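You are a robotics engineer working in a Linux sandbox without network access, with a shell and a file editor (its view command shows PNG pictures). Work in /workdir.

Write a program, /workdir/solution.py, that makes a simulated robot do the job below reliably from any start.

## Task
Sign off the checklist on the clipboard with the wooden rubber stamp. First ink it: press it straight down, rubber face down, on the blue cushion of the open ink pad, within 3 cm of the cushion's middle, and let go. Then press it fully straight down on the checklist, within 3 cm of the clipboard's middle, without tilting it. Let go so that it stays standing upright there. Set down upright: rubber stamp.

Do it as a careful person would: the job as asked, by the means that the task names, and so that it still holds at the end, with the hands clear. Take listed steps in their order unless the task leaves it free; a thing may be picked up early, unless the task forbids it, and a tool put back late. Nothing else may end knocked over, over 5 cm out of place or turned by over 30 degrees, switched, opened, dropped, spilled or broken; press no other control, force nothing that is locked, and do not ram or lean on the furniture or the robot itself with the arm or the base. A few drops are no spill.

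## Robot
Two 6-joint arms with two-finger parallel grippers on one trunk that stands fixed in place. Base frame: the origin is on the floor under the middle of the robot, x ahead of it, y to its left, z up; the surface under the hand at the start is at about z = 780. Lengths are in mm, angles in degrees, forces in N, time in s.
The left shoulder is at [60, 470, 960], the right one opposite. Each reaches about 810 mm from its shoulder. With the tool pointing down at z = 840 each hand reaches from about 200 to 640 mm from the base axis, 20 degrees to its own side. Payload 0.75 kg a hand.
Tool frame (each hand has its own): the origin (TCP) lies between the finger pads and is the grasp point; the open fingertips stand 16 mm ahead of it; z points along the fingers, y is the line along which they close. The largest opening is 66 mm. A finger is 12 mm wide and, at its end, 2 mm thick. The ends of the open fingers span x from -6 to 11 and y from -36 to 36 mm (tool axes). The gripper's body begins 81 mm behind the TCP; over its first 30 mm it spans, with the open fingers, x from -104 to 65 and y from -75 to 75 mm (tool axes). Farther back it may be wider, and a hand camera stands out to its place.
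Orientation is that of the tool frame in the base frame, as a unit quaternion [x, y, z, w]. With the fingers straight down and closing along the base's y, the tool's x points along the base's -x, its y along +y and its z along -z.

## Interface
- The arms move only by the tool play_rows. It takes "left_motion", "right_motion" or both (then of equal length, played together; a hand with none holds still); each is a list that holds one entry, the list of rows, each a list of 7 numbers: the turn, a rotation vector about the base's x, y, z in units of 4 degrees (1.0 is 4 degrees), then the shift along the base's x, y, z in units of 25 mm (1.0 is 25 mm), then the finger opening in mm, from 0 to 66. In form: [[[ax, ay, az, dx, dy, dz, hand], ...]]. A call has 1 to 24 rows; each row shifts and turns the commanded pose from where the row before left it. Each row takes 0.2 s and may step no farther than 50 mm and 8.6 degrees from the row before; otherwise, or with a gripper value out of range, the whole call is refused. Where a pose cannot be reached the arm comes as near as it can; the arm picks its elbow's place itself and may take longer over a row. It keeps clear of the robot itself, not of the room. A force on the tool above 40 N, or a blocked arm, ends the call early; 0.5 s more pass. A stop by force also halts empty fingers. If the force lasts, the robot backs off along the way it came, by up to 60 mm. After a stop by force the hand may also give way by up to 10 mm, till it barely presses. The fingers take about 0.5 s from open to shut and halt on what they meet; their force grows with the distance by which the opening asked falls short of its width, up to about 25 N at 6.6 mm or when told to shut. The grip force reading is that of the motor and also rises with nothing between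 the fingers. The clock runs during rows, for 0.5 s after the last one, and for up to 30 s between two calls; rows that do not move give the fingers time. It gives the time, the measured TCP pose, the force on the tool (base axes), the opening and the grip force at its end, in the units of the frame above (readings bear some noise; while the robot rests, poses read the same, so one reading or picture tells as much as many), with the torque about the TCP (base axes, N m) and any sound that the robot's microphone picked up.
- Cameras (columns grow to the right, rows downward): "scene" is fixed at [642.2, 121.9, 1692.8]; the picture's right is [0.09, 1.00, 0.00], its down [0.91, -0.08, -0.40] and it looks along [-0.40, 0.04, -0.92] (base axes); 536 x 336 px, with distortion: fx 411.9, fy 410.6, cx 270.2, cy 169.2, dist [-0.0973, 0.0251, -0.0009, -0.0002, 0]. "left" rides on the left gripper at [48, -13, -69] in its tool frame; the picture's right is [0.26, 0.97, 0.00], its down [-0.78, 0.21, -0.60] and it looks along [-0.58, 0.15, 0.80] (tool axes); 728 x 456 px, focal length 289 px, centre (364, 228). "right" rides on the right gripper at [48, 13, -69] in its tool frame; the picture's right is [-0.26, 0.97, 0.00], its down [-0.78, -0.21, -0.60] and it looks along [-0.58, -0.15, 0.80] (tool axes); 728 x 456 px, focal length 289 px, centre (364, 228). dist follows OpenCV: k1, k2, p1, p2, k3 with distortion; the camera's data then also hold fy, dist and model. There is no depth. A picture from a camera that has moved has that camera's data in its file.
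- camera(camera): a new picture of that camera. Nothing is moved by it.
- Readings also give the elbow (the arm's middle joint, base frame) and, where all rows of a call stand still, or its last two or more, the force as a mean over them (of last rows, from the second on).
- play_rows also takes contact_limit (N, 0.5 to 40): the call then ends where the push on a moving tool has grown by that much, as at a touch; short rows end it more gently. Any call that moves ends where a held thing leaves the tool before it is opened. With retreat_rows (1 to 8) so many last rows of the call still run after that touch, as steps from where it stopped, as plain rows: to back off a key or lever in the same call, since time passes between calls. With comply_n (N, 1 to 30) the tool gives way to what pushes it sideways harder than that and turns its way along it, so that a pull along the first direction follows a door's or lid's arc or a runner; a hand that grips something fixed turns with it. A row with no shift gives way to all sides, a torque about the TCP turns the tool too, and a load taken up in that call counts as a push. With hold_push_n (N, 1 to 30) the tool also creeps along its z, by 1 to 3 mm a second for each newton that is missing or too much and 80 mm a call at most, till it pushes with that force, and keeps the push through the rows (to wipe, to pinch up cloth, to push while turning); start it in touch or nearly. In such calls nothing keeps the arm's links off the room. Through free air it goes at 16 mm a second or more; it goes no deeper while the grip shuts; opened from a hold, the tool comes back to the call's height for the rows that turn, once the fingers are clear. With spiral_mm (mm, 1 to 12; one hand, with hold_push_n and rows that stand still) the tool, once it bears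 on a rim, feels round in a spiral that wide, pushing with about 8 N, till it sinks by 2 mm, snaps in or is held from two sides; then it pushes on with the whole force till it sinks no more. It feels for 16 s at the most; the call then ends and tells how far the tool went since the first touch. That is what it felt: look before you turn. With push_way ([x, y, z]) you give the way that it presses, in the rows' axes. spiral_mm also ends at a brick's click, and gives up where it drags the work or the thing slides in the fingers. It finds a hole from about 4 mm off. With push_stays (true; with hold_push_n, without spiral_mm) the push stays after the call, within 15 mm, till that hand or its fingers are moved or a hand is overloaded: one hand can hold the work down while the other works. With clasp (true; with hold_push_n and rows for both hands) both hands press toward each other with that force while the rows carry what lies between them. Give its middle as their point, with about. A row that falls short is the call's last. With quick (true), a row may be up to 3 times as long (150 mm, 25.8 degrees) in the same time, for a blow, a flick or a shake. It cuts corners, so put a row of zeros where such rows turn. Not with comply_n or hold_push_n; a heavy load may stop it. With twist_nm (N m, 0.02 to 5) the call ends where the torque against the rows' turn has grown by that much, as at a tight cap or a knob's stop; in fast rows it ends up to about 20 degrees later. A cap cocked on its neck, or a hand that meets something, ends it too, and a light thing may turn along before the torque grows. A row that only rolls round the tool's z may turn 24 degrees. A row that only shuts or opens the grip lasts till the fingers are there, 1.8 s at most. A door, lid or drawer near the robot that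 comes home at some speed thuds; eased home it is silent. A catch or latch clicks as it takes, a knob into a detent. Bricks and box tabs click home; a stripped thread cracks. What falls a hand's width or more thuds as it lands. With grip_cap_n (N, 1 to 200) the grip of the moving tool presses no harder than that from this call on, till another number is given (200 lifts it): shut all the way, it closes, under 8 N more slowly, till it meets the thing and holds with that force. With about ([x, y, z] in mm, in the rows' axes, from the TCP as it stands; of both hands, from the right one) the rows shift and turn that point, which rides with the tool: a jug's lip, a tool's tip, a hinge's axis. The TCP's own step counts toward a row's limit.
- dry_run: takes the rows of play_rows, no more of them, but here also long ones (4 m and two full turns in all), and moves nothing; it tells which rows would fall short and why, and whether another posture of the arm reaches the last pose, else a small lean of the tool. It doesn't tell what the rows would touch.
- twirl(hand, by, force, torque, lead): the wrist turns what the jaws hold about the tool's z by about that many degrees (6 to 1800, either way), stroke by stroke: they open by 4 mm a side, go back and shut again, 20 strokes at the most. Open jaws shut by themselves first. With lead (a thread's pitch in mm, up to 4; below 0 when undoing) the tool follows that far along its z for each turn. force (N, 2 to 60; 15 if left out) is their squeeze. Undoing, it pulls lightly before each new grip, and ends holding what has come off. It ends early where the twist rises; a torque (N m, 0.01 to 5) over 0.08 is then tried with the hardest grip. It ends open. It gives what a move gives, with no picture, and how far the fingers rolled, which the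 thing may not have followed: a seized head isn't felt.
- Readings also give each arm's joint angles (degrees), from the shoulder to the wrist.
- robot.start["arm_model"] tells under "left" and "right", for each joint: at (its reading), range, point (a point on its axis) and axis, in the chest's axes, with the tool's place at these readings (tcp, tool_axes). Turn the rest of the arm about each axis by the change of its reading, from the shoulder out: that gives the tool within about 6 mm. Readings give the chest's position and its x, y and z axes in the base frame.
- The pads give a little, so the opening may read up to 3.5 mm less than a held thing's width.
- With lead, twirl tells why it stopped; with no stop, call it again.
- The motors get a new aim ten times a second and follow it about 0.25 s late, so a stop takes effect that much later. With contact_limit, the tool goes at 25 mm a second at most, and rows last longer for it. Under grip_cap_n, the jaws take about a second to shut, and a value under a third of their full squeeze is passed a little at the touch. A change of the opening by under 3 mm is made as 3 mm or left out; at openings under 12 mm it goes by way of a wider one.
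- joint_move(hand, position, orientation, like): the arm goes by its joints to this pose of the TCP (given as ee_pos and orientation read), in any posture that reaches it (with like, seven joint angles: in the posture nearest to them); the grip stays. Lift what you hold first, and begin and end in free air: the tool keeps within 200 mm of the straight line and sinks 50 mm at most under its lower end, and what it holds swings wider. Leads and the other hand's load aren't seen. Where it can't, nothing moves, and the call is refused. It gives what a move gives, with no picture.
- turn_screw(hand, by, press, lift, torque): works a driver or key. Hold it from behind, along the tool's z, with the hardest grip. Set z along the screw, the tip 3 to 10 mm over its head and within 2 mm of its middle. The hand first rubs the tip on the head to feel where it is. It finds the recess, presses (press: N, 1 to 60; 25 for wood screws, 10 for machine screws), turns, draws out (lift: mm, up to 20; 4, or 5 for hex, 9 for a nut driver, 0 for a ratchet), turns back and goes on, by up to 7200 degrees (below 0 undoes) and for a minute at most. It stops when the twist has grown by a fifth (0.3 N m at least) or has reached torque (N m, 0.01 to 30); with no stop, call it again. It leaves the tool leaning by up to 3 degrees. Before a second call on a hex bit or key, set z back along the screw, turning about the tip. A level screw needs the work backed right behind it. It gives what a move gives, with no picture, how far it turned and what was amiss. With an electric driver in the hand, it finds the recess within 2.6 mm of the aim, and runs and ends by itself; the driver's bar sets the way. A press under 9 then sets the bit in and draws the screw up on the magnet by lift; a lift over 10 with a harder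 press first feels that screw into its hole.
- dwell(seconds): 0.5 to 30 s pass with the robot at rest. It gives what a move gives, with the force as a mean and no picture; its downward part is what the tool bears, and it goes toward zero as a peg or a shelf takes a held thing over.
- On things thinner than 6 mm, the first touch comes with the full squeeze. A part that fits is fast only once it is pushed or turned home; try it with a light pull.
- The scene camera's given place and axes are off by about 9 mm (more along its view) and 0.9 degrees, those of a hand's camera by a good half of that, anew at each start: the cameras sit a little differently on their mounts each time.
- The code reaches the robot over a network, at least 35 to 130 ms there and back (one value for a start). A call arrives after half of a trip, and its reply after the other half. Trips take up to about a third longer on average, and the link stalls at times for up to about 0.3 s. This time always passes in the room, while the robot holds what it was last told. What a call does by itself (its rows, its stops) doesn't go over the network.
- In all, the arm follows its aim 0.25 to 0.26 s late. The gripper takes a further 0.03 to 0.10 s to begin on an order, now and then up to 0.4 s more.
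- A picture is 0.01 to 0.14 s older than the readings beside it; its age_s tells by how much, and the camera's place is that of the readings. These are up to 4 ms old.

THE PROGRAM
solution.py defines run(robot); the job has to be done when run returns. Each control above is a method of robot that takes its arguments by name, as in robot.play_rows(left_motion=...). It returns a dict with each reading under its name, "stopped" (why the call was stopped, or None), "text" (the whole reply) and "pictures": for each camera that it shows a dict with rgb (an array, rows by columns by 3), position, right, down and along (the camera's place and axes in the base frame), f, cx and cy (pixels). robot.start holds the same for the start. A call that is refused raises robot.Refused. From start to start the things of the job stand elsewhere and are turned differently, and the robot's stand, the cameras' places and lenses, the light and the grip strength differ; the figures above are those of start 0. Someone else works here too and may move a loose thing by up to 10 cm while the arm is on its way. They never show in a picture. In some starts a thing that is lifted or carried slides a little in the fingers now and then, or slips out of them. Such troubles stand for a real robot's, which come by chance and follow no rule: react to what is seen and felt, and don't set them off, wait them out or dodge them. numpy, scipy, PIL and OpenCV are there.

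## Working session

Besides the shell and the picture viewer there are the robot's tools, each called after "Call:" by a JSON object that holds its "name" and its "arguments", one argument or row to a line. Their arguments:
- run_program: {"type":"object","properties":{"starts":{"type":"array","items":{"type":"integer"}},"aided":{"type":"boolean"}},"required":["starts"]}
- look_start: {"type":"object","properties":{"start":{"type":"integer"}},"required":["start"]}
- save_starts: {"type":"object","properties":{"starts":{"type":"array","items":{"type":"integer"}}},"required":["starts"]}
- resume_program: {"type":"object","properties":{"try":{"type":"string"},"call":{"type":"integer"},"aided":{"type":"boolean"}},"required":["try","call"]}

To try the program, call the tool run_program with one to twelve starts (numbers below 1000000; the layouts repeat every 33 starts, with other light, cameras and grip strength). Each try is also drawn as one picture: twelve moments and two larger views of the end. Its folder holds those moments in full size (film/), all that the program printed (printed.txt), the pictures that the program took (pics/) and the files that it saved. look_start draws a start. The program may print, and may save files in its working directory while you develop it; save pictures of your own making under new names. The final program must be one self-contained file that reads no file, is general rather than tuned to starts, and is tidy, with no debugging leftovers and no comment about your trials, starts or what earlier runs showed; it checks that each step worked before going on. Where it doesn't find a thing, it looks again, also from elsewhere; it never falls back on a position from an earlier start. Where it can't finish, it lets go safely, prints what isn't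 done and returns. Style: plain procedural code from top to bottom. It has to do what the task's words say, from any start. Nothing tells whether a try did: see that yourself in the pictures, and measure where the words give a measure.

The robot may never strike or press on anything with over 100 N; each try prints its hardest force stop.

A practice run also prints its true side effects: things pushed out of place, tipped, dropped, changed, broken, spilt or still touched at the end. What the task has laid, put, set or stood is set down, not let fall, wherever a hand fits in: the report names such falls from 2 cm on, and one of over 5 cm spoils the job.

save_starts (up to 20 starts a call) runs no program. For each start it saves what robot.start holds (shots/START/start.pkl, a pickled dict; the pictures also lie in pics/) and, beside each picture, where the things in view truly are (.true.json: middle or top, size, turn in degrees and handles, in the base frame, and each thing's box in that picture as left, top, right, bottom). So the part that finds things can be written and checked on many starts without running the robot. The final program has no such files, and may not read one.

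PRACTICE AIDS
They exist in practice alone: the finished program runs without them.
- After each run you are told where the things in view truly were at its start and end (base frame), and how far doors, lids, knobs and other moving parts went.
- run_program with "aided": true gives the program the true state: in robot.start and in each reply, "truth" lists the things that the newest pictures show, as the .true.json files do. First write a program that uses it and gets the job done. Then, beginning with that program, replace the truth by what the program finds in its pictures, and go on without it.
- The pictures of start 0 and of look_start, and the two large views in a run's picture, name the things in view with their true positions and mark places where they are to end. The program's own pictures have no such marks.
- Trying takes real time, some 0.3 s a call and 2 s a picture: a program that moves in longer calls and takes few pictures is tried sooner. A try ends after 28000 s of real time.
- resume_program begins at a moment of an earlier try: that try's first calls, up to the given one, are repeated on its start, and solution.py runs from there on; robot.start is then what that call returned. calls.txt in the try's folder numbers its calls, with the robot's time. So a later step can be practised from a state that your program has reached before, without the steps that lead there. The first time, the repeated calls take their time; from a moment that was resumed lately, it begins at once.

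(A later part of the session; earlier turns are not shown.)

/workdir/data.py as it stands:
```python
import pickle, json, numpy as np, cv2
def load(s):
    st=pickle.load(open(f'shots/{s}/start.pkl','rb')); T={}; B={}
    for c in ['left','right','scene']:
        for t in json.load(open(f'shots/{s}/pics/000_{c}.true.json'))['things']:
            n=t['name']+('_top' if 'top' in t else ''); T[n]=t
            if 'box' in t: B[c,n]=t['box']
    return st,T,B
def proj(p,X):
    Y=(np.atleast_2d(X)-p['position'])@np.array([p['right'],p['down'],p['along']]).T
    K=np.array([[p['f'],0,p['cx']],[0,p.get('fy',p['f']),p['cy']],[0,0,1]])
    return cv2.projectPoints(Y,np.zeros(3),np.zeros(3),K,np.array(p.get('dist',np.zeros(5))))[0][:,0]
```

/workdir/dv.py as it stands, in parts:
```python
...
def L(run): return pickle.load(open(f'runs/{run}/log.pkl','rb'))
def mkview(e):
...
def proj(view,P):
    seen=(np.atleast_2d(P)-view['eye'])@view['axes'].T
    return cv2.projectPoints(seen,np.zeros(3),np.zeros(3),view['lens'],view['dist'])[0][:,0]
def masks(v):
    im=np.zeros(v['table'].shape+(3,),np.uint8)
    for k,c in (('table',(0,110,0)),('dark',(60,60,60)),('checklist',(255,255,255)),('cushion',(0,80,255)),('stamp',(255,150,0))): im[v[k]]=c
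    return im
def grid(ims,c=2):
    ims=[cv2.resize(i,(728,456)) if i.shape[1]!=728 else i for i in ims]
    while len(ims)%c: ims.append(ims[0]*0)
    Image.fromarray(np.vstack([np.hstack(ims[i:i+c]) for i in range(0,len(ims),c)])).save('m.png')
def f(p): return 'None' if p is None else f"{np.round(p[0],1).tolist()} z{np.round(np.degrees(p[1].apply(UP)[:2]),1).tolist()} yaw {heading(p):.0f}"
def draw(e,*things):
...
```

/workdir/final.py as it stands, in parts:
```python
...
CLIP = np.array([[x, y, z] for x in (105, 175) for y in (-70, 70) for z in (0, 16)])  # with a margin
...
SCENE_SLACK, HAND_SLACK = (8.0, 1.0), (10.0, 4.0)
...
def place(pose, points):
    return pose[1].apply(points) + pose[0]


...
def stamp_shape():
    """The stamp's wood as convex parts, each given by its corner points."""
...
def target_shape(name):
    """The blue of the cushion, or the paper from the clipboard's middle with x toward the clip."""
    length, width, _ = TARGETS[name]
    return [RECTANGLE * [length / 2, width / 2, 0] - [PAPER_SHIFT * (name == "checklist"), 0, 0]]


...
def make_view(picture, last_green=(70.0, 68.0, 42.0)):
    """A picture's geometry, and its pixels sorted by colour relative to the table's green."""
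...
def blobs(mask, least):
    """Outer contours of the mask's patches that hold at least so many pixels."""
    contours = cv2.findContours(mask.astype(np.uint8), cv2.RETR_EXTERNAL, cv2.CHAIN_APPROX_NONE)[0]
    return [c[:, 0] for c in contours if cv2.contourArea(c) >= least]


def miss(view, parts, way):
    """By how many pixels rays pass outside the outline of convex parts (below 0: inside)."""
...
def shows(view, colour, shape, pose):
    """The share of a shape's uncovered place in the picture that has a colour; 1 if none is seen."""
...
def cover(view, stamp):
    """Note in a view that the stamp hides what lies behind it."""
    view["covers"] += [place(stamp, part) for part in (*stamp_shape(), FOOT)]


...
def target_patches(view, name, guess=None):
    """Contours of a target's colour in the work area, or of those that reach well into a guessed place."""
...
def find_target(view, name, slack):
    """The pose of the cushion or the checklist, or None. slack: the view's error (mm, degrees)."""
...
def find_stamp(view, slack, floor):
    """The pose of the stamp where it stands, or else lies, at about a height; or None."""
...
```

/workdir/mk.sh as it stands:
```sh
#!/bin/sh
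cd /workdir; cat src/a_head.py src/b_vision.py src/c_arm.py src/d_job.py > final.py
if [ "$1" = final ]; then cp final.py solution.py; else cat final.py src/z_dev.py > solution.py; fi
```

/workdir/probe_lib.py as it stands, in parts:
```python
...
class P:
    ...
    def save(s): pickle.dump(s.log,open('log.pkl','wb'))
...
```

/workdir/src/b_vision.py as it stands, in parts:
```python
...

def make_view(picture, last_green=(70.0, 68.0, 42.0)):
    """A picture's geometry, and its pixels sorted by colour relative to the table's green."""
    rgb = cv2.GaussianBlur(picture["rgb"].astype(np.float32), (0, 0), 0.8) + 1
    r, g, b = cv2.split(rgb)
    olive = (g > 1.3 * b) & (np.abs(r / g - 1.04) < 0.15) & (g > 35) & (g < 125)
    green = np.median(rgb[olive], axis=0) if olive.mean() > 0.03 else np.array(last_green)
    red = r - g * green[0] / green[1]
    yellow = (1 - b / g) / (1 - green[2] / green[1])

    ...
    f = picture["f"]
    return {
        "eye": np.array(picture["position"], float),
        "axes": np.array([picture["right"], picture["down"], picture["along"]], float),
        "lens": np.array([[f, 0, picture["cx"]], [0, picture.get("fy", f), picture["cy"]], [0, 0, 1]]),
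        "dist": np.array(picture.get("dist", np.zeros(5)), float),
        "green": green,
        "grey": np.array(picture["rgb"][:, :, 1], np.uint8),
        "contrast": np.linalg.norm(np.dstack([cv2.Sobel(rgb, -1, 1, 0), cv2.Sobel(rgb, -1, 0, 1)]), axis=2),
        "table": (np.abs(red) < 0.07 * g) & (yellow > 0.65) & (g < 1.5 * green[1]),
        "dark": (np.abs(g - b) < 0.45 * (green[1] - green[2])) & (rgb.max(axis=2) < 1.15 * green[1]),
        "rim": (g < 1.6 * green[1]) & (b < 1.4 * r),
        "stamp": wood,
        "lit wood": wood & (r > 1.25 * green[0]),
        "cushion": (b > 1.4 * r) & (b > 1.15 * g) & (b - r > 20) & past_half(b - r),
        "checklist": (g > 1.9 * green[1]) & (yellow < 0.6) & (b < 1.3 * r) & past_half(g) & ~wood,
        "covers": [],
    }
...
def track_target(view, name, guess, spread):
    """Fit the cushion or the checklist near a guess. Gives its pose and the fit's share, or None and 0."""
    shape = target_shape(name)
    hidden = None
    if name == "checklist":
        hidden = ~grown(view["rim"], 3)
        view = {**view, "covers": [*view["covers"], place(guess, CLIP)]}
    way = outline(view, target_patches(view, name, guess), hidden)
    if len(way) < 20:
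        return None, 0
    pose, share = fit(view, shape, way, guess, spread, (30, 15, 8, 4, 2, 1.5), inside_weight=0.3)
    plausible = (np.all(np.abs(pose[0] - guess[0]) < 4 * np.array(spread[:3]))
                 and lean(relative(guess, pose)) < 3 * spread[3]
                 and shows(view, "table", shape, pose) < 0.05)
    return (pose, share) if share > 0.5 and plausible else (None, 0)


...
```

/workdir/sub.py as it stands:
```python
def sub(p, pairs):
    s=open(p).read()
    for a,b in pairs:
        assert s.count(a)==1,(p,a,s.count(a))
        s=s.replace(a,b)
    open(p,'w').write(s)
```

View /workdir/runs/026_start213/film.png

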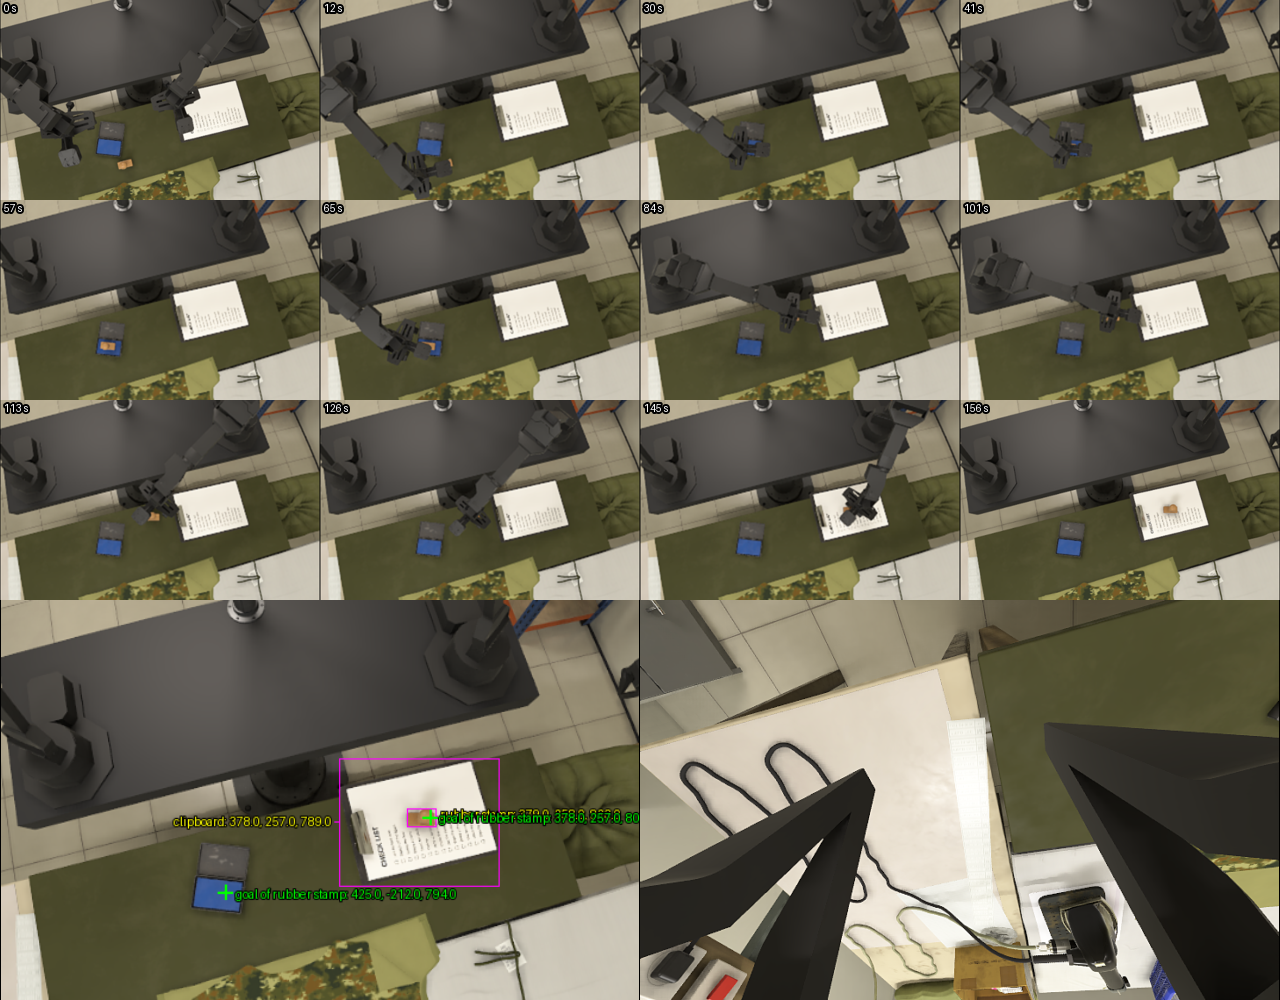

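```bash
cd /workdir; echo ---220; awk '$1>=50 && $1<=110' runs/026_start220/trace.txt | cut -c1-170; echo ---215; awk '$1>=55 && $1<=100' runs/026_start215/trace.txt | cut -c1-170; cat dv.py; ls runs/026_start220/pics | head -40
```

```text
---220
  51.0 transfer cushion True
  55.5 PIC 9 scene 
  55.5 find_stamp [538.3, -250.7, 789.2] z[0.3, 0.5] yaw 125
  55.5 find_target cushion None
  57.9 PIC 10 left 
  57.9 find_target cushion None
  59.9 PIC 11 left 
  59.9 find_target cushion None
  62.0 PIC 12 left 
  62.0 find_target cushion None
  64.0 PIC 13 left 
  64.0 find_target cushion None
  66.2 PIC 14 left 
  66.2 find_target cushion None
  70.4 PIC 15 right 
  70.4 find_target cushion None
  72.4 PIC 16 right 
  72.4 find_target cushion [552.7, -246.7, 806.1] z[-2.5, 0.5] yaw 127
  75.4 stands_on True
  75.4 PIC 17 scene 
  75.4 find_stamp [538.2, -250.6, 789.3] z[0.3, 0.5] yaw 125
  75.4 find_target checklist [446.6, 139.2, 782.6] z[-0.1, 0.1] yaw -86
  75.4 plan_transfer right tilt 45 cost 92 grip [538.0, -251.0, 858.0] end [439.0, 127.0, 784.0] 105
  81.4 PIC 18 right 
  81.4 find_stamp [529.6, -260.7, 776.9] z[-1.9, 3.4] yaw 130
  83.4 PIC 19 right 
  83.4 track_stamp [530.4, -256.6, 780.4] z[-2.3, 3.0] yaw 131 knob in tool [-6.2, 0.5, 46.8] [-42.2, 2.8] sh 0.95
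  89.5 PIC 20 right 
  89.5 track_stamp [531.6, -253.2, 783.1] z[-2.3, 3.3] yaw 131 knob in tool [-6.6, -2.0, 2.3] [-42.3, 3.3] sh 0.96
  92.7 PIC 21 right 
  92.7 track_stamp [531.9, -253.8, 783.0] z[-2.1, 3.5] yaw 131 knob in tool [0.1, 0.7, 1.9] [-42.7, 2.4] sh 0.96
  92.7 register_scene True [-8.5, 0.5, -0.0]
  94.9 set_fingers 0.0 -> 28.5 at [530.2, -250.1, 846.1]
  94.9 PIC 22 right 
  94.9 track_stamp [532.8, -254.3, 783.3] z[-2.3, 3.4] yaw 130 knob in tool [-0.5, -0.2, 1.3] [-42.5, 2.7]
 103.6 PIC 23 right 
 103.6 track_stamp [430.9, 126.3, 823.0] z[-2.2, 3.9] yaw 105 knob in tool [-0.3, -0.3, 1.4] [-42.7, 2.5]
 103.6 square_up [-0.7, -3.6, 5.4]
 103.6 track_target checklist [6.1, -4.5, -0.7] share 0.77
 107.7 PIC 24 right 
 107.7 track_stamp [430.1, 126.3, 802.4] z[-3.4, 0.8] yaw 110 knob in tool [-0.4, -0.2, 1.5] [-42.7, 2.6]
 107.7 line_up 18.331032956634797
 107.7 PIC 25 scene 
 107.7 has_moved False
---215
  57.8 pressed: force [-1.3, 1.8, 20.5]
  57.8 PIC 10 right 
  57.8 track_stamp [451.8, -2.8, 794.9] z[0.6, 0.5] yaw -169 knob in tool [2.7, 0.2, 1.5] [-20.5, 2.0]
  64.2 press_down (np.float64(19.366109777704892), 12.0) True at [453.3, -3.6, 857.8]
  66.9 set_fingers 66.0 -> 65.9 at [453.1, -3.6, 857.6]
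  69.8 transfer cushion True
  76.0 PIC 11 scene 
  76.0 find_stamp [450.5, -4.8, 792.6] z[-0.1, 0.5] yaw 8
  76.0 find_target cushion [449.1, -2.6, 792.6] z[-0.0, -0.0] yaw 9
  76.0 stands_on True
  76.0 PIC 12 scene 
  76.0 find_stamp [450.5, -4.7, 792.7] z[-0.0, 0.5] yaw 8
  76.0 find_target checklist [366.0, 302.0, 786.2] z[0.0, 0.0] yaw -84
  76.0 plan_transfer left tilt 25 cost 38 grip [451.0, -5.0, 858.0] end [366.0, 302.0, 784.0] -30
  83.2 PIC 13 left 
  83.2 mount_error [ 3.4 -3.3 -5.7]
  84.3 PIC 14 left 
  84.3 find_stamp [448.5, 2.2, 790.0] z[3.7, -7.3] yaw 51
  85.7 set_fingers 66.0 -> 65.9 at [412.8, 44.3, 927.9]
  88.6 transfer checklist False
  93.5 PIC 15 scene 
  93.5 find_stamp [450.5, -4.7, 792.8] z[-0.0, 0.5] yaw 8
  93.5 find_target checklist [366.0, 301.9, 786.3] z[0.0, 0.0] yaw -84
  93.5 plan_transfer left tilt 30 cost 45 grip [451.0, -5.0, 858.0] end [366.0, 302.0, 784.0] 0
import pickle,sys,numpy as np,cv2
from final import *
from PIL import Image
def L(run): return pickle.load(open(f'runs/{run}/log.pkl','rb'))
def mkview(e):
    cam=e['tag']; view=make_view(e['pic'])
    if cam in HANDS:
        mount=e['mount'][cam]
        rot = Rot.from_matrix(view["axes"].T @ mount["axes"])
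        view["tool"] = (view["eye"] - rot.apply(mount["given"]), rot)
        view["eye"] = view["eye"] + rot.apply(mount["error"])
        view["covers"] = [place(view["tool"], part) for part in finger_shape(e["read"][cam + "_opening"])]
    elif 'scene' in e['mount']: view['eye']=view['eye']+e['mount']['scene']['error']
    return view
def proj(view,P):
    seen=(np.atleast_2d(P)-view['eye'])@view['axes'].T
    return cv2.projectPoints(seen,np.zeros(3),np.zeros(3),view['lens'],view['dist'])[0][:,0]
def masks(v):
    im=np.zeros(v['table'].shape+(3,),np.uint8)
    for k,c in (('table',(0,110,0)),('dark',(60,60,60)),('checklist',(255,255,255)),('cushion',(0,80,255)),('stamp',(255,150,0))): im[v[k]]=c
    return im
def grid(ims,c=2):
    ims=[cv2.resize(i,(728,456)) if i.shape[1]!=728 else i for i in ims]
    while len(ims)%c: ims.append(ims[0]*0)
    Image.fromarray(np.vstack([np.hstack(ims[i:i+c]) for i in range(0,len(ims),c)])).save('m.png')
def f(p): return 'None' if p is None else f"{np.round(p[0],1).tolist()} z{np.round(np.degrees(p[1].apply(UP)[:2]),1).tolist()} yaw {heading(p):.0f}"
def draw(e,*things):
    v=mkview(e); im=e['pic']['rgb'].copy()
    for n,col in (('checklist',(255,0,0)),('stamp',(0,255,0))):
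        for c in blobs(v[n],200): im[c[:,1],c[:,0]]=col
    for shape,pose in things:
        if pose is None: continue
        for part in shape:
            P=place(pose,part)
            if len(part)==4:
                P=np.vstack([np.linspace(P[i],P[(i+1)%4],60) for i in range(4)]); P=P[(P-v['eye'])@v['axes'][2]>20]
                for u in proj(v,P): cv2.circle(im,tuple(np.clip(u,-999,1999).astype(int).tolist()),1,(0,255,255),-1)
            else: cv2.polylines(im,[cv2.convexHull(proj(v,P).astype(np.int32))],True,(0,255,255),1)
    return im
000_left.json
000_left.png
000_right.json
000_right.png
000_scene.json
000_scene.png
004_scene.json
004_scene.png
006_right.json
006_right.png
009_right.json
009_right.png
014_right.json
014_right.png
019_right.json
019_right.png
022_right.json
022_right.png
028_right.json
028_right.png
032_right.json
032_right.png
046_right.json
046_right.png
061_scene.json
061_scene.png
063_left.json
063_left.png
065_left.json
065_left.png
068_left.json
068_left.png
070_left.json
070_left.png
072_left.json
072_left.png
076_right.json
076_right.png
078_right.json
078_right.png
```

```bash
cd /workdir && python3 - <<'E'
from dv import *
P=L('026_start220'); Q=L('026_start215')
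e=P[9]; v=mkview(e)
st=find_stamp(v,SCENE_SLACK,794.); print(f(st))
u=proj(v,st[0])[0].astype(int)
crop=lambda im: cv2.resize(im[max(u[1]-40,0):u[1]+40,max(u[0]-64,0):u[0]+64],(728,456),interpolation=cv2.INTER_NEAREST)
e2=Q[14]; v2=mkview(e2); s2=find_stamp(v2,HAND_SLACK,794.); print(f(s2))
grid([crop(e['pic']['rgb']),crop(masks(v)),draw(e2,(stamp_shape(),s2)),masks(v2)])
cover(v,st)
for c in target_patches(v,'cushion'): print(len(c),cv2.contourArea(c))
print([ (len(c),cv2.contourArea(c)) for c in blobs(v['cushion'],5)])
E
```

```text
[538.3, -250.7, 789.2] z[0.3, 0.5] yaw 125
[448.5, 2.2, 790.0] z[3.7, -7.3] yaw 51
145 402.5
[(145, 402.5)]
```

View /workdir/m.png

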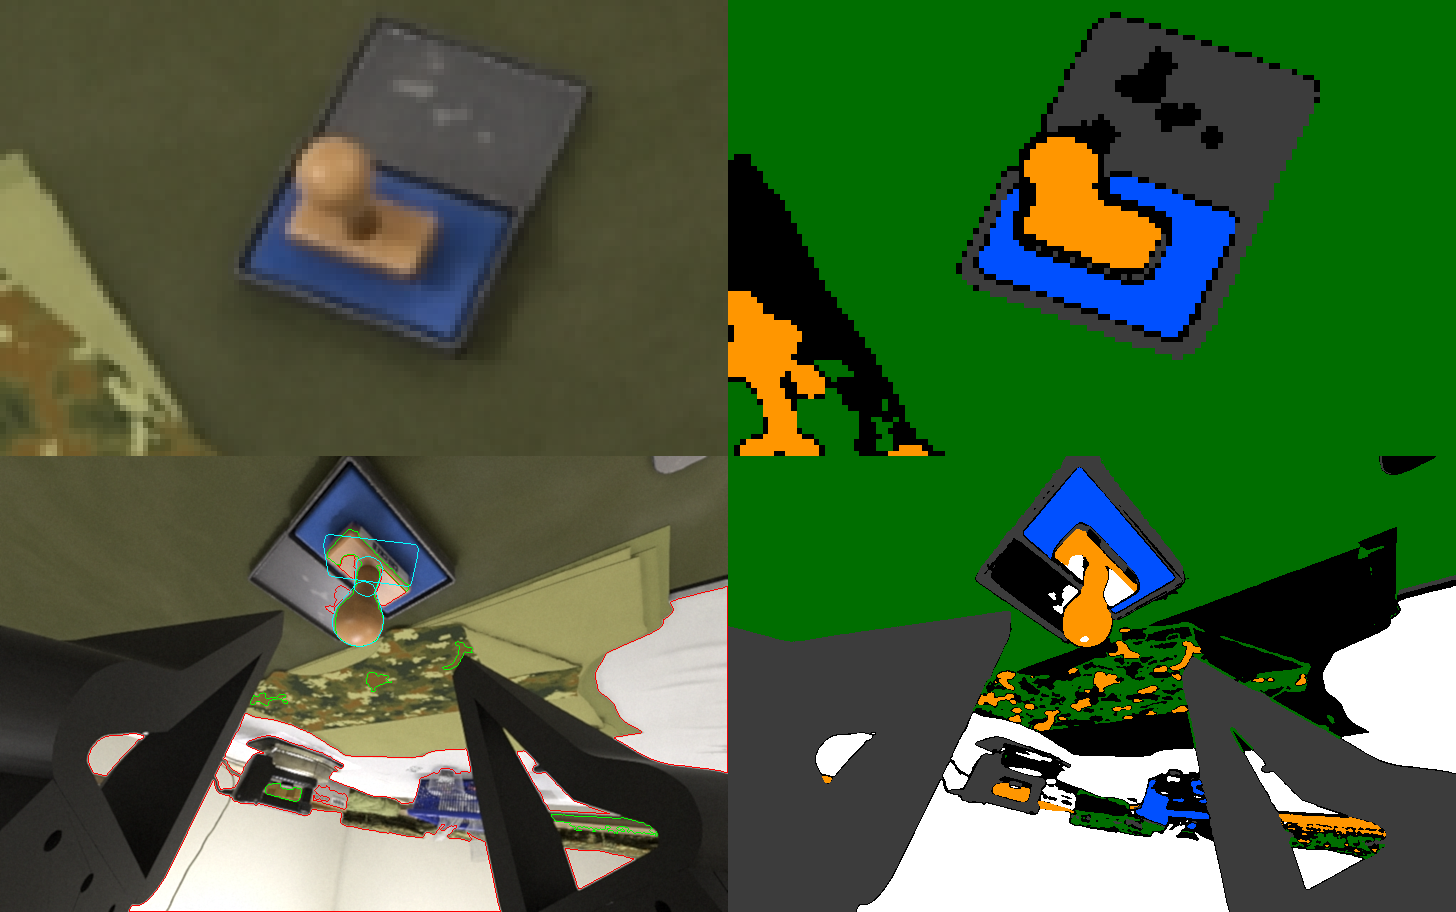

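```bash
cd /workdir && python3 - <<'E'
from dv import *
import final
P=L('026_start220')
e=P[9]; v=mkview(e)
st=find_stamp(v,SCENE_SLACK,794.); cover(v,st)
of=final.fit
def ff(view,shape,way,guess,*a,**k):
    r=of(view,shape,way,guess,*a,**k)
    err=miss(view,[place(r[0],p) for p in shape],way)
    print(len(way),f(guess),'->',f(r[0]),round(r[1],2),'table',shows(view,'table',shape,r[0]),np.histogram(err,[-99,-4,-2,-1,1,2,99])[0])
    return r
final.fit=ff
print(f(final.find_target(v,'cushion',SCENE_SLACK)))
E
cat cmps.py | head -60
```

```text
68 [535.0, -240.0, 794.0] z[0.0, 0.0] yaw 125 -> [536.8, -236.1, 798.0] z[-0.0, 0.1] yaw 127 0.41 table 0.0 [ 0  2 27 34  5  0]
68 [535.0, -240.0, 794.0] z[0.0, 0.0] yaw -145 -> [535.9, -225.0, 794.4] z[-0.0, 0.0] yaw 178 0.21 table 0.07446808510638298 [13 19 10 16  4  6]
None
from dv import *
import final, final_019 as old, glob
from data import load
from both import floor_at
from multiprocessing import Pool
def cmp(key,pic,floor):
    out=[]
    F=[]
    for m in (old,final):
        d=dict.fromkeys(('stamp','cushion','checklist')); m.find_missing(m.make_view(pic),d,SCENE_SLACK,floor); F.append(d)
    for n in F[0]:
        a,b=F[0][n],F[1][n]
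        if a is None or b is None: out.append(f'{key} {n} old {a is not None} new {b is not None}')
        else:
            d=np.hypot(*(a[0]-b[0])[:2]); y=abs(wrap(heading(a)-heading(b),360 if n=='checklist' else 180))
            if d>2.5 or y>4 or lean(b)>10: out.append(f'{key} {n} {d:.1f} mm {y:.0f} deg lean {lean(b):.0f}')
    return out
def one(a):
    if isinstance(a,int): return cmp(f's{a}',load(a)[0]['pictures']['scene'],780.),1
    log=L(a); idx=[i for i,e in enumerate(log) if e['tag']=='scene']; idx=[idx[0],idx[1],idx[-1]]
    return sum((cmp(f'{a}:{i}',log[i]['pic'],floor_at(a,i)) for i in idx),[]),3
if __name__=='__main__':
    with Pool() as p: R=p.map(one,list(range(40))+[r[5:] for r in sorted(glob.glob('runs/01[345]_*'))],1)
    print(sum(r[1] for r in R),'pictures'); print('\n'.join(sum((r[0] for r in R),[])))
```

```bash
cd /workdir && python3 - <<'E'
from dv import *
import final
P=L('026_start220')
e=P[9]; v=mkview(e)
st=find_stamp(v,SCENE_SLACK,794.); cover(v,st)
of=final.fit; R=[]
def ff(view,shape,way,guess,*a,**k):
    r=of(view,shape,way,guess,*a,**k); R.append((way,r[0],guess)); return r
final.fit=ff
final.find_target(v,'cushion',SCENE_SLACK)
u=proj(v,st[0])[0].astype(int); S=12; o=np.array([u[0]-30,u[1]-22])
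im=cv2.resize(e['pic']['rgb'][o[1]:o[1]+44,o[0]:o[0]+64],None,fx=S,fy=S,interpolation=cv2.INTER_NEAREST)
T=lambda P:((proj(v,P)-o+0.5)*S).astype(np.int32)
way,pose,guess=R[0]
for p in T(v['eye']+way*100): cv2.circle(im,tuple(p.tolist()),3,(255,0,0),-1)
cv2.polylines(im,[T(place(pose,target_shape('cushion')[0]))],True,(0,255,255),1)
cv2.polylines(im,[T(place(guess,target_shape('cushion')[0]))],True,(0,255,0),1)
for c in v['covers']: cv2.polylines(im,[cv2.convexHull(T(c))],True,(255,255,0),1)
Image.fromarray(im).save('m.png')
E
grep -n "cushion" runs/026_start220/trace.txt | head -5
```

```text
3:   7.1 find_target cushion [521.2, -275.2, 792.6] z[-0.0, -0.1] yaw 126
20:  30.0 track_target cushion [5.0, -8.8, -3.0] share 0.99
23:  32.1 shows cushion 1.00
30:  51.0 transfer cushion True
33:  55.5 find_target cushion None
```

View /workdir/m.png

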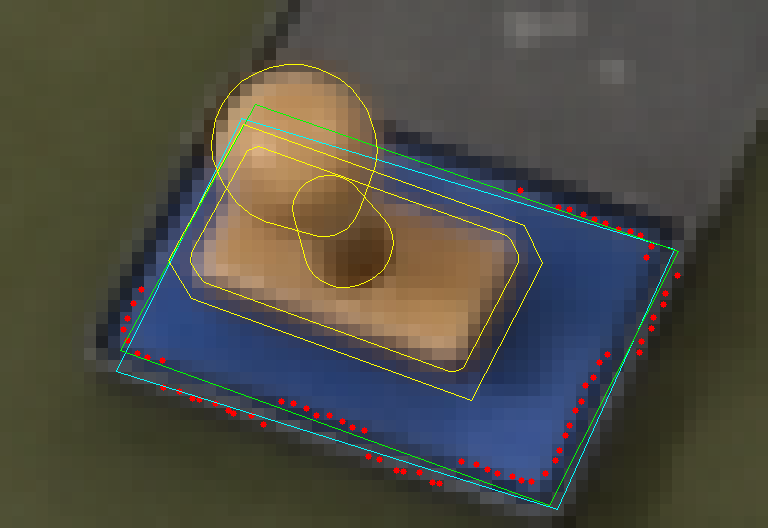

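```bash
cd /workdir && cp final.py final_026.py && cp -r src src_bak5 && cat > evcush.py <<'E'
from dv import *
import final, glob
from multiprocessing import Pool
def blue_contrast(pic):
    rgb=cv2.GaussianBlur(pic['rgb'].astype(np.float32),(0,0),0.8); d=rgb[...,2]-rgb[...,0]
    return np.hypot(cv2.Sobel(d,-1,1,0),cv2.Sobel(d,-1,0,1))
def one(run):
    out=[]
    try: log=L(run)
    except Exception: return out
    idx=[i for i,e in enumerate(log) if e['tag']=='scene'][:2]
    for k,i in enumerate(idx):
        e=log[i]; v=mkview(e) if 'scene' in e['mount'] else make_view(e['pic'])
        st=find_stamp(v,SCENE_SLACK,794. if k else 780.)
        if st is None: continue
        cover(v,st); row=[run,k]
        for alt in (0,1):
            w=dict(v)
            if alt: w['contrast']=blue_contrast(e['pic'])
            sh=[]
            of=final.fit
            def ff(*a,**kw):
                r=of(*a,**kw); sh.append(r[1]); return r
            final.fit=ff
            p=final.find_target(w,'cushion',SCENE_SLACK); final.fit=of
            row+=[max(sh,default=0),p]
        out.append(row+[st])
    return out
if __name__=='__main__':
    runs=[r[5:] for r in sorted(glob.glob('runs/01[0-5]_*')+glob.glob('runs/026_*'))]
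    with Pool() as p: R=sum(p.map(one,runs,1),[])
    for k in (0,1):
        r=[x for x in R if x[1]==k]
        a=np.array([x[2] for x in r]); b=np.array([x[4] for x in r])
        print(k,len(r),'old',np.percentile(a,[0,2,10,50]).round(2),'new',np.percentile(b,[0,2,10,50]).round(2),'none',sum(x[3] is None for x in r),sum(x[5] is None for x in r))
        d=np.array([x[5][0]-x[3][0] for x in r if x[3] and x[5]]); print(' diff mean',d.mean(0).round(1),'max',np.abs(d).max(0).round(1))
        if k:
            for j in (3,5):
                d=np.array([x[j][0]-x[6][0] for x in r if x[j]]); print(' to stamp',np.percentile(np.hypot(d[:,0],d[:,1]),[50,90,100]).round(1),'dz',d[:,2].mean().round(1),d[:,2].std().round(1))
E
time python3 evcush.py; cat cmpt.py
```

```text
0 68 old [0.75 0.87 0.95 0.99] new [0.97 0.99 1.   1.  ] none 0 0
 diff mean [0.1 0.9 3.2] max [3.1 3.4 7.5]
1 68 old [0.41 0.66 0.8  0.95] new [0.9  0.95 0.98 1.  ] none 1 0
 diff mean [0.2 0.6 3.3] max [3.4 3.9 8.3]
 to stamp [  4.9   9.6 182.7] dz 2.3 2.0
 to stamp [  5.6  10.4 182.2] dz 5.7 1.9
"""target tracking in the hover pictures: previous version against the present one"""
from dv import *
import final, final_025 as old, glob, re
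from multiprocessing import Pool
def one(run):
    log=L(run); lines=open(f'runs/{run}/trace.txt').read().split('\n'); out=[]; T={}; err=np.zeros(3)
    for k,l in enumerate(lines):
        w=l.split()
        if len(w)>3 and w[1]=='find_target' and w[3]!='None':
            m=re.search(r'(\[.*?\]) z(\[.*?\]) yaw (\S+)',l); T[w[2]]=(np.array([*eval(m[1])[:2],TARGETS[w[2]][2]]),turn('z',float(m[3])))
        if len(w)>3 and w[1]=='register_scene': err=np.array(eval(re.search(r'\[.*\]',l)[0]))
        if len(w)>3 and w[1]=='PIC' and k+3<len(lines) and 'square_up' in lines[k+2]:
            e=log[int(w[2])]; name=lines[k+3].split()[2]; m=re.search(r'(\[.*?\]) z(\[.*?\]) yaw (\S+)',lines[k+1]); z=eval(m[2])
            g=(np.array(eval(m[1])),Rot.from_rotvec([-z[1],z[0],0],degrees=True)*turn('z',float(m[3])))
            lev=(T[name][0]+err,Rot.from_rotvec(eval(re.search(r'\[.*\]',lines[k+2])[0]),degrees=True)*T[name][1])
            v=mkview(e); cover(v,g); v0=dict(v); v0.update({k:x for k,x in old.make_view(e['pic']).items() if k in('stamp','checklist')})
            a=old.track_target(v0,name,lev,(6,6,5,.5,.5,.5)); b=track_target(v,name,lev,(6,6,5,.5,.5,.5))
            out.append((run,w[2],name,round(a[1],2),round(b[1],2),None if not(a[0] and b[0]) else round(float(np.hypot(*(a[0][0]-b[0][0])[:2])),1)))
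    return out
with Pool() as p: R=sum(p.map(one,[r[5:] for r in sorted(glob.glob('runs/01[345]_*')+glob.glob('runs/025_*'))]),[])
print(len(R),'old>0.8',sum(r[3]>0.8 for r in R),'new>0.8',sum(r[4]>0.8 for r in R))
for r in R:
    if r[5] is None or r[5]>1.5 or (r[3]>0.8)!=(r[4]>0.8): print(*r)
real	1m9.891s
user	2m13.621s
sys	0m1.217s
```

```bash
cd /workdir && python3 - <<'E'
from sub import sub
sub('src/b_vision.py', [
("""        "contrast": np.linalg.norm(np.dstack([cv2.Sobel(rgb, -1, 1, 0), cv2.Sobel(rgb, -1, 0, 1)]), axis=2),
""","""        "contrast": steepness(rgb),
        "blue contrast": steepness(b - r),
"""),
("""def make_view(picture""","""def steepness(levels):
    return np.linalg.norm(np.dstack([cv2.Sobel(levels, -1, 1, 0), cv2.Sobel(levels, -1, 0, 1)]), axis=2)


def make_view(picture"""),
("""        view = {**view, "covers": [*view["covers"], place(guess, CLIP)]}
""","""        view = {**view, "covers": [*view["covers"], place(guess, CLIP)]}
    else:  # the edge of the tin runs close beside that of the blue
        view = {**view, "contrast": view["blue contrast"]}
""")])
E
./mk.sh && sed -e 's/final_025/final_026/' -e "s#glob.glob('runs/025_\*')#glob.glob('runs/026_*')#" -e "s/round(float(np.hypot(\*(a\[0\]\[0\]-b\[0\]\[0\])\[:2\])),1)/round(float(np.hypot(*(a[0][0]-b[0][0])[:2])),1)/" cmpt.py > cmpt2.py && cat >> cmpt2.py <<'E'
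C=[r for r in R if r[2]=='cushion']
print(len(C),'old',np.percentile([r[3] for r in C],[0,5,25,50]),'new',np.percentile([r[4] for r in C],[0,5,25,50]),'shift',np.percentile([r[5] for r in C if r[5] is not None],[50,90,100]))
E
python3 cmpt2.py
```

```text
96 old>0.8 78 new>0.8 79
014_start119 8 cushion 0 0 None
015_start123 7 cushion 0 0 None
015_start134 6 cushion 0.74 1.0 1.1
026_start218 7 cushion 0 0 None
026_start223 15 checklist 0 0 None
48 old [0.     0.2135 0.975  1.    ] new [0.    0.217 1.    1.   ] shift [0.6  1.16 1.5 ]
```

```bash
cd /workdir && python3 - <<'E'
from dv import *
ims=[]
for r,i in (('026_start218',7),('026_start223',15)):
    e=L(r)[i]; ims+=[e['pic']['rgb'],masks(mkview(e))]
grid(ims)
E
awk '$1>=30 && $1<=62' runs/026_start218/trace.txt | cut -c1-150
```

```text
  39.0 PIC 7 right 
  39.0 track_stamp [481.2, -177.0, 833.7] z[-0.2, -1.3] yaw -103 knob in tool [0.2, -0.2, 0.5] [-35.7, -1.7]
  39.0 square_up [0.7, -0.1, -3.8]
  39.0 track_target cushion None
  40.4 PIC 8 right 
  40.4 track_stamp [482.3, -176.5, 813.4] z[-0.4, 0.0] yaw -106 knob in tool [0.2, -0.1, 0.7] [-35.7, -1.6]
  40.4 shows cushion 1.00
  40.4 line_up 19.467385748599625
  50.1 pressed: force [-12.8, -4.6, 19.9]
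  50.1 PIC 9 right 
  50.1 track_stamp [484.7, -173.3, 793.1] z[-0.4, -0.7] yaw -106 knob in tool [-0.0, -0.2, 0.5] [-35.6, -2.4]
  55.4 press_down (np.float64(19.467385748599625), 12.0) True at [484.4, -172.8, 855.5]
  57.6 set_fingers 66.0 -> 65.6 at [481.3, -174.6, 853.1]
  60.4 transfer cushion True
```

View /workdir/m.png

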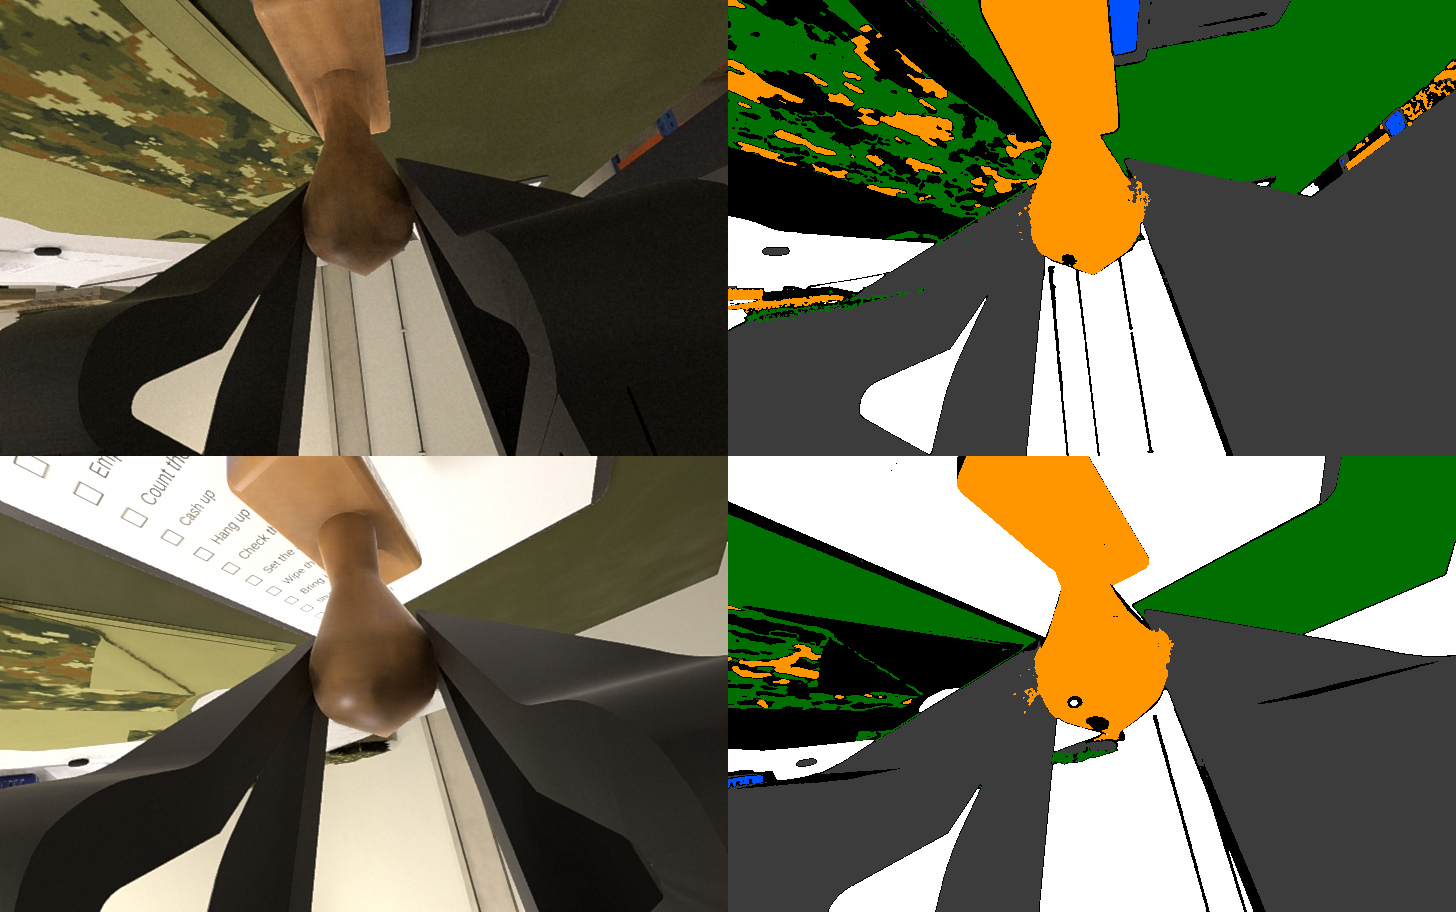

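```bash
cd /workdir && ./mk.sh final && python3 -c "import ast;ast.parse(open('solution.py').read())" && (python3 -m pyflakes solution.py 2>&1 | head -5); awk 'length>112' solution.py | wc -l; grep -nE "open\(|pickle|truth|trace|start [0-9]" solution.py; wc -l solution.py; cp solution.py cand_027.py
```

```text
python3.13: No module named pyflakes
0
1013 solution.py
```

Call:
{"name": "run_program", "arguments": {
  "starts": [224,225,226,227,228,229,230,231,232,233,234,235],
  "aided": false
}}

```text
start 224: the program ran to its end; ended at 127 s after 112 calls; force stops 0; side effects: none; picture: runs/027_start224/film.png
truly, at the start (base frame, mm): rubber stamp middle [491.0, -141.0, 819.0], turned -90.0 degrees; ink pad top [415.0, -227.0, 794.0], turned -175.0 degrees; clipboard middle [364.0, 186.0, 789.0], turned -171.0 degrees; ink pad middle [418.0, -263.0, 788.0], turned -175.0 degrees; shirt back panel middle [640.0, -41.0, 783.0], its own corners [[544.0, 248.0, 783.0], [550.0, -325.0, 782.0], [588.0, -306.0, 784.0], [661.0, 120.0, 785.0]], 57% lying open
truly, at the end (base frame, mm): rubber stamp middle [357.0, 176.0, 823.0], turned -179.0 degrees; ink pad top [415.0, -227.0, 794.0], turned -175.0 degrees; clipboard middle [364.0, 186.0, 789.0], turned -171.0 degrees
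truly, parts that move: iron heat dial turns from 0 (shut) to 240 (open) degrees: 180 at the start, 180 to 180 on the way, 180 at the end; steam button slides from 0 (shut) to 4 (open) mm: -0 at the start, -0 to -0 on the way, -0 at the end
Done: the stamp was inked and stands on the checklist.

start 225: the program ran to its end; ended at 106 s after 98 calls; force stops 0; side effects: none; picture: runs/027_start225/film.png
truly, at the start (base frame, mm): rubber stamp middle [296.0, -110.0, 819.0], turned -90.0 degrees; ink pad top [430.0, -66.0, 794.0], turned -115.0 degrees; clipboard middle [412.0, 208.0, 789.0], turned -90.0 degrees; ink pad middle [463.0, -81.0, 788.0], turned -115.0 degrees
truly, at the end (base frame, mm): rubber stamp middle [415.0, 209.0, 823.0], turned -149.0 degrees; ink pad top [430.0, -66.0, 794.0], turned -115.0 degrees; clipboard middle [412.0, 208.0, 789.0], turned -90.0 degrees
Done: the stamp was inked and stands on the checklist.

start 226: the program ran to its end; ended at 125 s after 105 calls; force stops 0; side effects: none; picture: runs/027_start226/film.png
truly, at the start (base frame, mm): rubber stamp middle [293.0, 202.0, 819.0], turned -90.0 degrees; ink pad top [430.0, -52.0, 794.0], turned -26.0 degrees; clipboard middle [463.0, 415.0, 789.0], turned -89.0 degrees; ink pad middle [446.0, -19.0, 788.0], turned -26.0 degrees; shirt back panel middle [690.0, -91.0, 783.0], its own corners [[594.0, 198.0, 783.0], [600.0, -374.0, 782.0], [638.0, -356.0, 784.0], [711.0, 70.0, 785.0]], 57% lying open; bundle ticket middle [716.0, 370.0, 780.0], its own corners [[680.0, 385.0, 780.0], [691.0, 340.0, 780.0], [751.0, 354.0, 780.0], [741.0, 399.0, 780.0]], 100% lying open; looped cloth scrap middle [710.0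, 337.0, 785.0]
truly, at the end (base frame, mm): rubber stamp middle [463.0, 415.0, 823.0], turned -31.0 degrees; ink pad top [430.0, -52.0, 794.0], turned -26.0 degrees; clipboard middle [463.0, 415.0, 789.0], turned -89.0 degrees
Done: the stamp was inked and stands on the checklist.

start 227: the program ran to its end; ended at 123 s after 116 calls; force stops 0; side effects: none; picture: runs/027_start227/film.png
truly, at the start (base frame, mm): rubber stamp middle [442.0, -143.0, 819.0], turned -90.0 degrees; ink pad top [412.0, -303.0, 794.0], turned -107.0 degrees; clipboard middle [390.0, 207.0, 789.0], turned -17.0 degrees; ink pad middle [447.0, -313.0, 788.0], turned -107.0 degrees
truly, at the end (base frame, mm): rubber stamp middle [375.0, 204.0, 823.0], turned -136.0 degrees; ink pad top [412.0, -303.0, 794.0], turned -107.0 degrees; clipboard middle [390.0, 207.0, 789.0], turned -17.0 degrees
Done: the stamp was inked and stands on the checklist.

start 228: the program ran to its end; ended at 170 s after 153 calls; force stops 0; side effects: none; picture: runs/027_start228/film.png
truly, at the start (base frame, mm): rubber stamp middle [293.0, -101.0, 819.0], turned -90.0 degrees; ink pad top [416.0, -361.0, 794.0], turned 34.0 degrees; clipboard middle [428.0, 196.0, 789.0], turned 176.0 degrees; ink pad middle [396.0, -331.0, 788.0], turned 34.0 degrees; shirt back panel middle [690.0, -91.0, 783.0], its own corners [[594.0, 198.0, 783.0], [600.0, -375.0, 782.0], [638.0, -356.0, 784.0], [711.0, 70.0, 785.0]], 57% lying open
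truly, at the end (base frame, mm): rubber stamp middle [431.0, 194.0, 823.0], turned -150.0 degrees; ink pad top [416.0, -361.0, 794.0], turned 34.0 degrees; clipboard middle [428.0, 196.0, 789.0], turned 176.0 degrees; ink pad middle [396.0, -331.0, 788.0], turned 34.0 degrees
Done: the stamp was inked and stands on the checklist.

start 229: the program ran to its end; ended at 98 s after 86 calls; force stops 0; side effects: none; picture: runs/027_start229/film.png
truly, at the start (base frame, mm): rubber stamp middle [307.0, 136.0, 819.0], turned -90.0 degrees; ink pad top [440.0, 34.0, 794.0], turned -165.0 degrees; clipboard middle [424.0, 412.0, 789.0], turned 170.0 degrees; ink pad middle [449.0, -1.0, 788.0], turned -165.0 degrees; shirt back panel middle [690.0, -91.0, 783.0], its own corners [[594.0, 198.0, 783.0], [600.0, -375.0, 782.0], [638.0, -356.0, 784.0], [711.0, 70.0, 785.0]], 57% lying open
truly, at the end (base frame, mm): rubber stamp middle [426.0, 410.0, 823.0], turned -166.0 degrees; ink pad top [440.0, 34.0, 794.0], turned -165.0 degrees; clipboard middle [424.0, 412.0, 789.0], turned 170.0 degrees
Done: the stamp was inked and stands on the checklist.

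start 230: the program ran to its end; ended at 125 s after 111 calls; force stops 0; side effects: none; picture: runs/027_start230/film.png
truly, at the start (base frame, mm): rubber stamp middle [319.0, 26.0, 819.0], turned -90.0 degrees; ink pad top [485.0, -106.0, 794.0], turned -18.0 degrees; clipboard middle [450.0, 312.0, 789.0], turned -178.0 degrees; ink pad middle [496.0, -71.0, 788.0], turned -18.0 degrees; looped cloth scrap middle [710.0, 287.0, 785.0]; bundle ticket middle [716.0, 319.0, 780.0], its own corners [[680.0, 335.0, 780.0], [691.0, 290.0, 780.0], [751.0, 304.0, 780.0], [741.0, 349.0, 780.0]], 100% lying open; shirt back panel middle [690.0, -141.0, 783.0], its own corners [[594.0, 148.0, 783.0], [600.0, -425.0, 782.0], [638.0, -406.0, 784.0], [711.0, 20.0, 785.0]], 57% lying open
truly, at the end (base frame, mm): rubber stamp middle [453.0, 295.0, 823.0], turned -44.0 degrees; ink pad top [485.0, -106.0, 794.0], turned -18.0 degrees; clipboard middle [450.0, 312.0, 789.0], turned -178.0 degrees
Done: the stamp was inked and stands on the checklist.

start 231: the program ran to its end; ended at 118 s after 112 calls; force stops 0; side effects: none; picture: runs/027_start231/film.png
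truly, at the start (base frame, mm): rubber stamp middle [501.0, 71.0, 819.0], turned -90.0 degrees; ink pad top [403.0, -83.0, 794.0], turned 157.0 degrees; clipboard middle [367.0, 343.0, 789.0], turned 3.0 degrees; ink pad middle [389.0, -116.0, 788.0], turned 157.0 degrees; shirt back panel middle [690.0, -91.0, 783.0], its own corners [[594.0, 198.0, 783.0], [600.0, -374.0, 782.0], [638.0, -356.0, 784.0], [711.0, 70.0, 785.0]], 57% lying open
truly, at the end (base frame, mm): rubber stamp middle [372.0, 342.0, 823.0], turned -45.0 degrees; ink pad top [403.0, -83.0, 794.0], turned 157.0 degrees; clipboard middle [367.0, 343.0, 789.0], turned 3.0 degrees
Done: the stamp was inked and stands on the checklist.

start 232: the program ran to its end; ended at 149 s after 140 calls; force stops 0; side effects: none; picture: runs/027_start232/film.png
truly, at the start (base frame, mm): rubber stamp middle [362.0, -103.0, 819.0], turned -90.0 degrees; ink pad top [551.0, -341.0, 794.0], turned 145.0 degrees; clipboard middle [472.0, 175.0, 789.0], turned 4.0 degrees; ink pad middle [530.0, -371.0, 788.0], turned 145.0 degrees
truly, at the end (base frame, mm): rubber stamp middle [476.0, 174.0, 823.0], turned -30.0 degrees; ink pad top [551.0, -341.0, 794.0], turned 145.0 degrees; clipboard middle [472.0, 175.0, 789.0], turned 4.0 degrees
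truly, parts that move: iron heat dial turns from 0 (shut) to 240 (open) degrees: 180 at the start, 180 to 180 on the way, 180 at the end
Done: the stamp was inked and stands on the checklist.

start 233: the program ran to its end; ended at 109 s after 102 calls; force stops 0; side effects: none; picture: runs/027_start233/film.png
truly, at the start (base frame, mm): rubber stamp middle [490.0, -159.0, 819.0], turned -90.0 degrees; ink pad top [358.0, -370.0, 794.0], turned -69.0 degrees; clipboard middle [426.0, 159.0, 789.0], turned 177.0 degrees; ink pad middle [392.0, -357.0, 788.0], turned -69.0 degrees; shirt back panel middle [690.0, -41.0, 783.0], its own corners [[594.0, 248.0, 783.0], [600.0, -324.0, 782.0], [638.0, -306.0, 784.0], [711.0, 120.0, 785.0]], 57% lying open; uncut label strip middle [666.0, -658.0, 750.0], its own corners [[365.0, -585.0, 750.0], [357.0, -643.0, 750.0], [967.0, -731.0, 750.0], [975.0, -673.0, 750.0]], 100% lying open
truly, at the end (base frame, mm): rubber stamp middle [415.0, 140.0, 823.0], turned -91.0 degrees; ink pad top [358.0, -370.0, 794.0], turned -69.0 degrees; clipboard middle [426.0, 159.0, 789.0], turned 177.0 degrees; ink pad middle [392.0, -357.0, 788.0], turned -69.0 degrees
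Done: the stamp was inked and stands on the checklist.

start 234: the program ran to its end; ended at 129 s after 123 calls; force stops 0; side effects: none; picture: runs/027_start234/film.png
truly, at the start (base frame, mm): rubber stamp middle [450.0, -118.0, 819.0], turned -90.0 degrees; ink pad top [456.0, -430.0, 794.0], turned 144.0 degrees; clipboard middle [453.0, 116.0, 789.0], turned -165.0 degrees; ink pad middle [435.0, -459.0, 788.0], turned 144.0 degrees
truly, at the end (base frame, mm): rubber stamp middle [448.0, 100.0, 823.0], turned -45.0 degrees; ink pad top [456.0, -430.0, 794.0], turned 144.0 degrees; clipboard middle [453.0, 116.0, 789.0], turned -165.0 degrees; ink pad middle [435.0, -459.0, 788.0], turned 144.0 degrees
Done: the stamp was inked and stands on the checklist.

start 235: the program ran to its end; ended at 113 s after 100 calls; force stops 0; side effects: none; picture: runs/027_start235/film.png
truly, at the start (base frame, mm): rubber stamp middle [518.0, -72.0, 819.0], turned -90.0 degrees; ink pad top [364.0, -161.0, 794.0], turned -6.0 degrees; clipboard middle [430.0, 150.0, 789.0], turned 0.0 degrees; ink pad middle [368.0, -125.0, 788.0], turned -6.0 degrees
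truly, at the end (base frame, mm): rubber stamp middle [435.0, 156.0, 823.0], turned -30.0 degrees; ink pad top [364.0, -161.0, 794.0], turned -6.0 degrees; clipboard middle [430.0, 150.0, 789.0], turned 0.0 degrees
Done: the stamp was inked and stands on the checklist.
```

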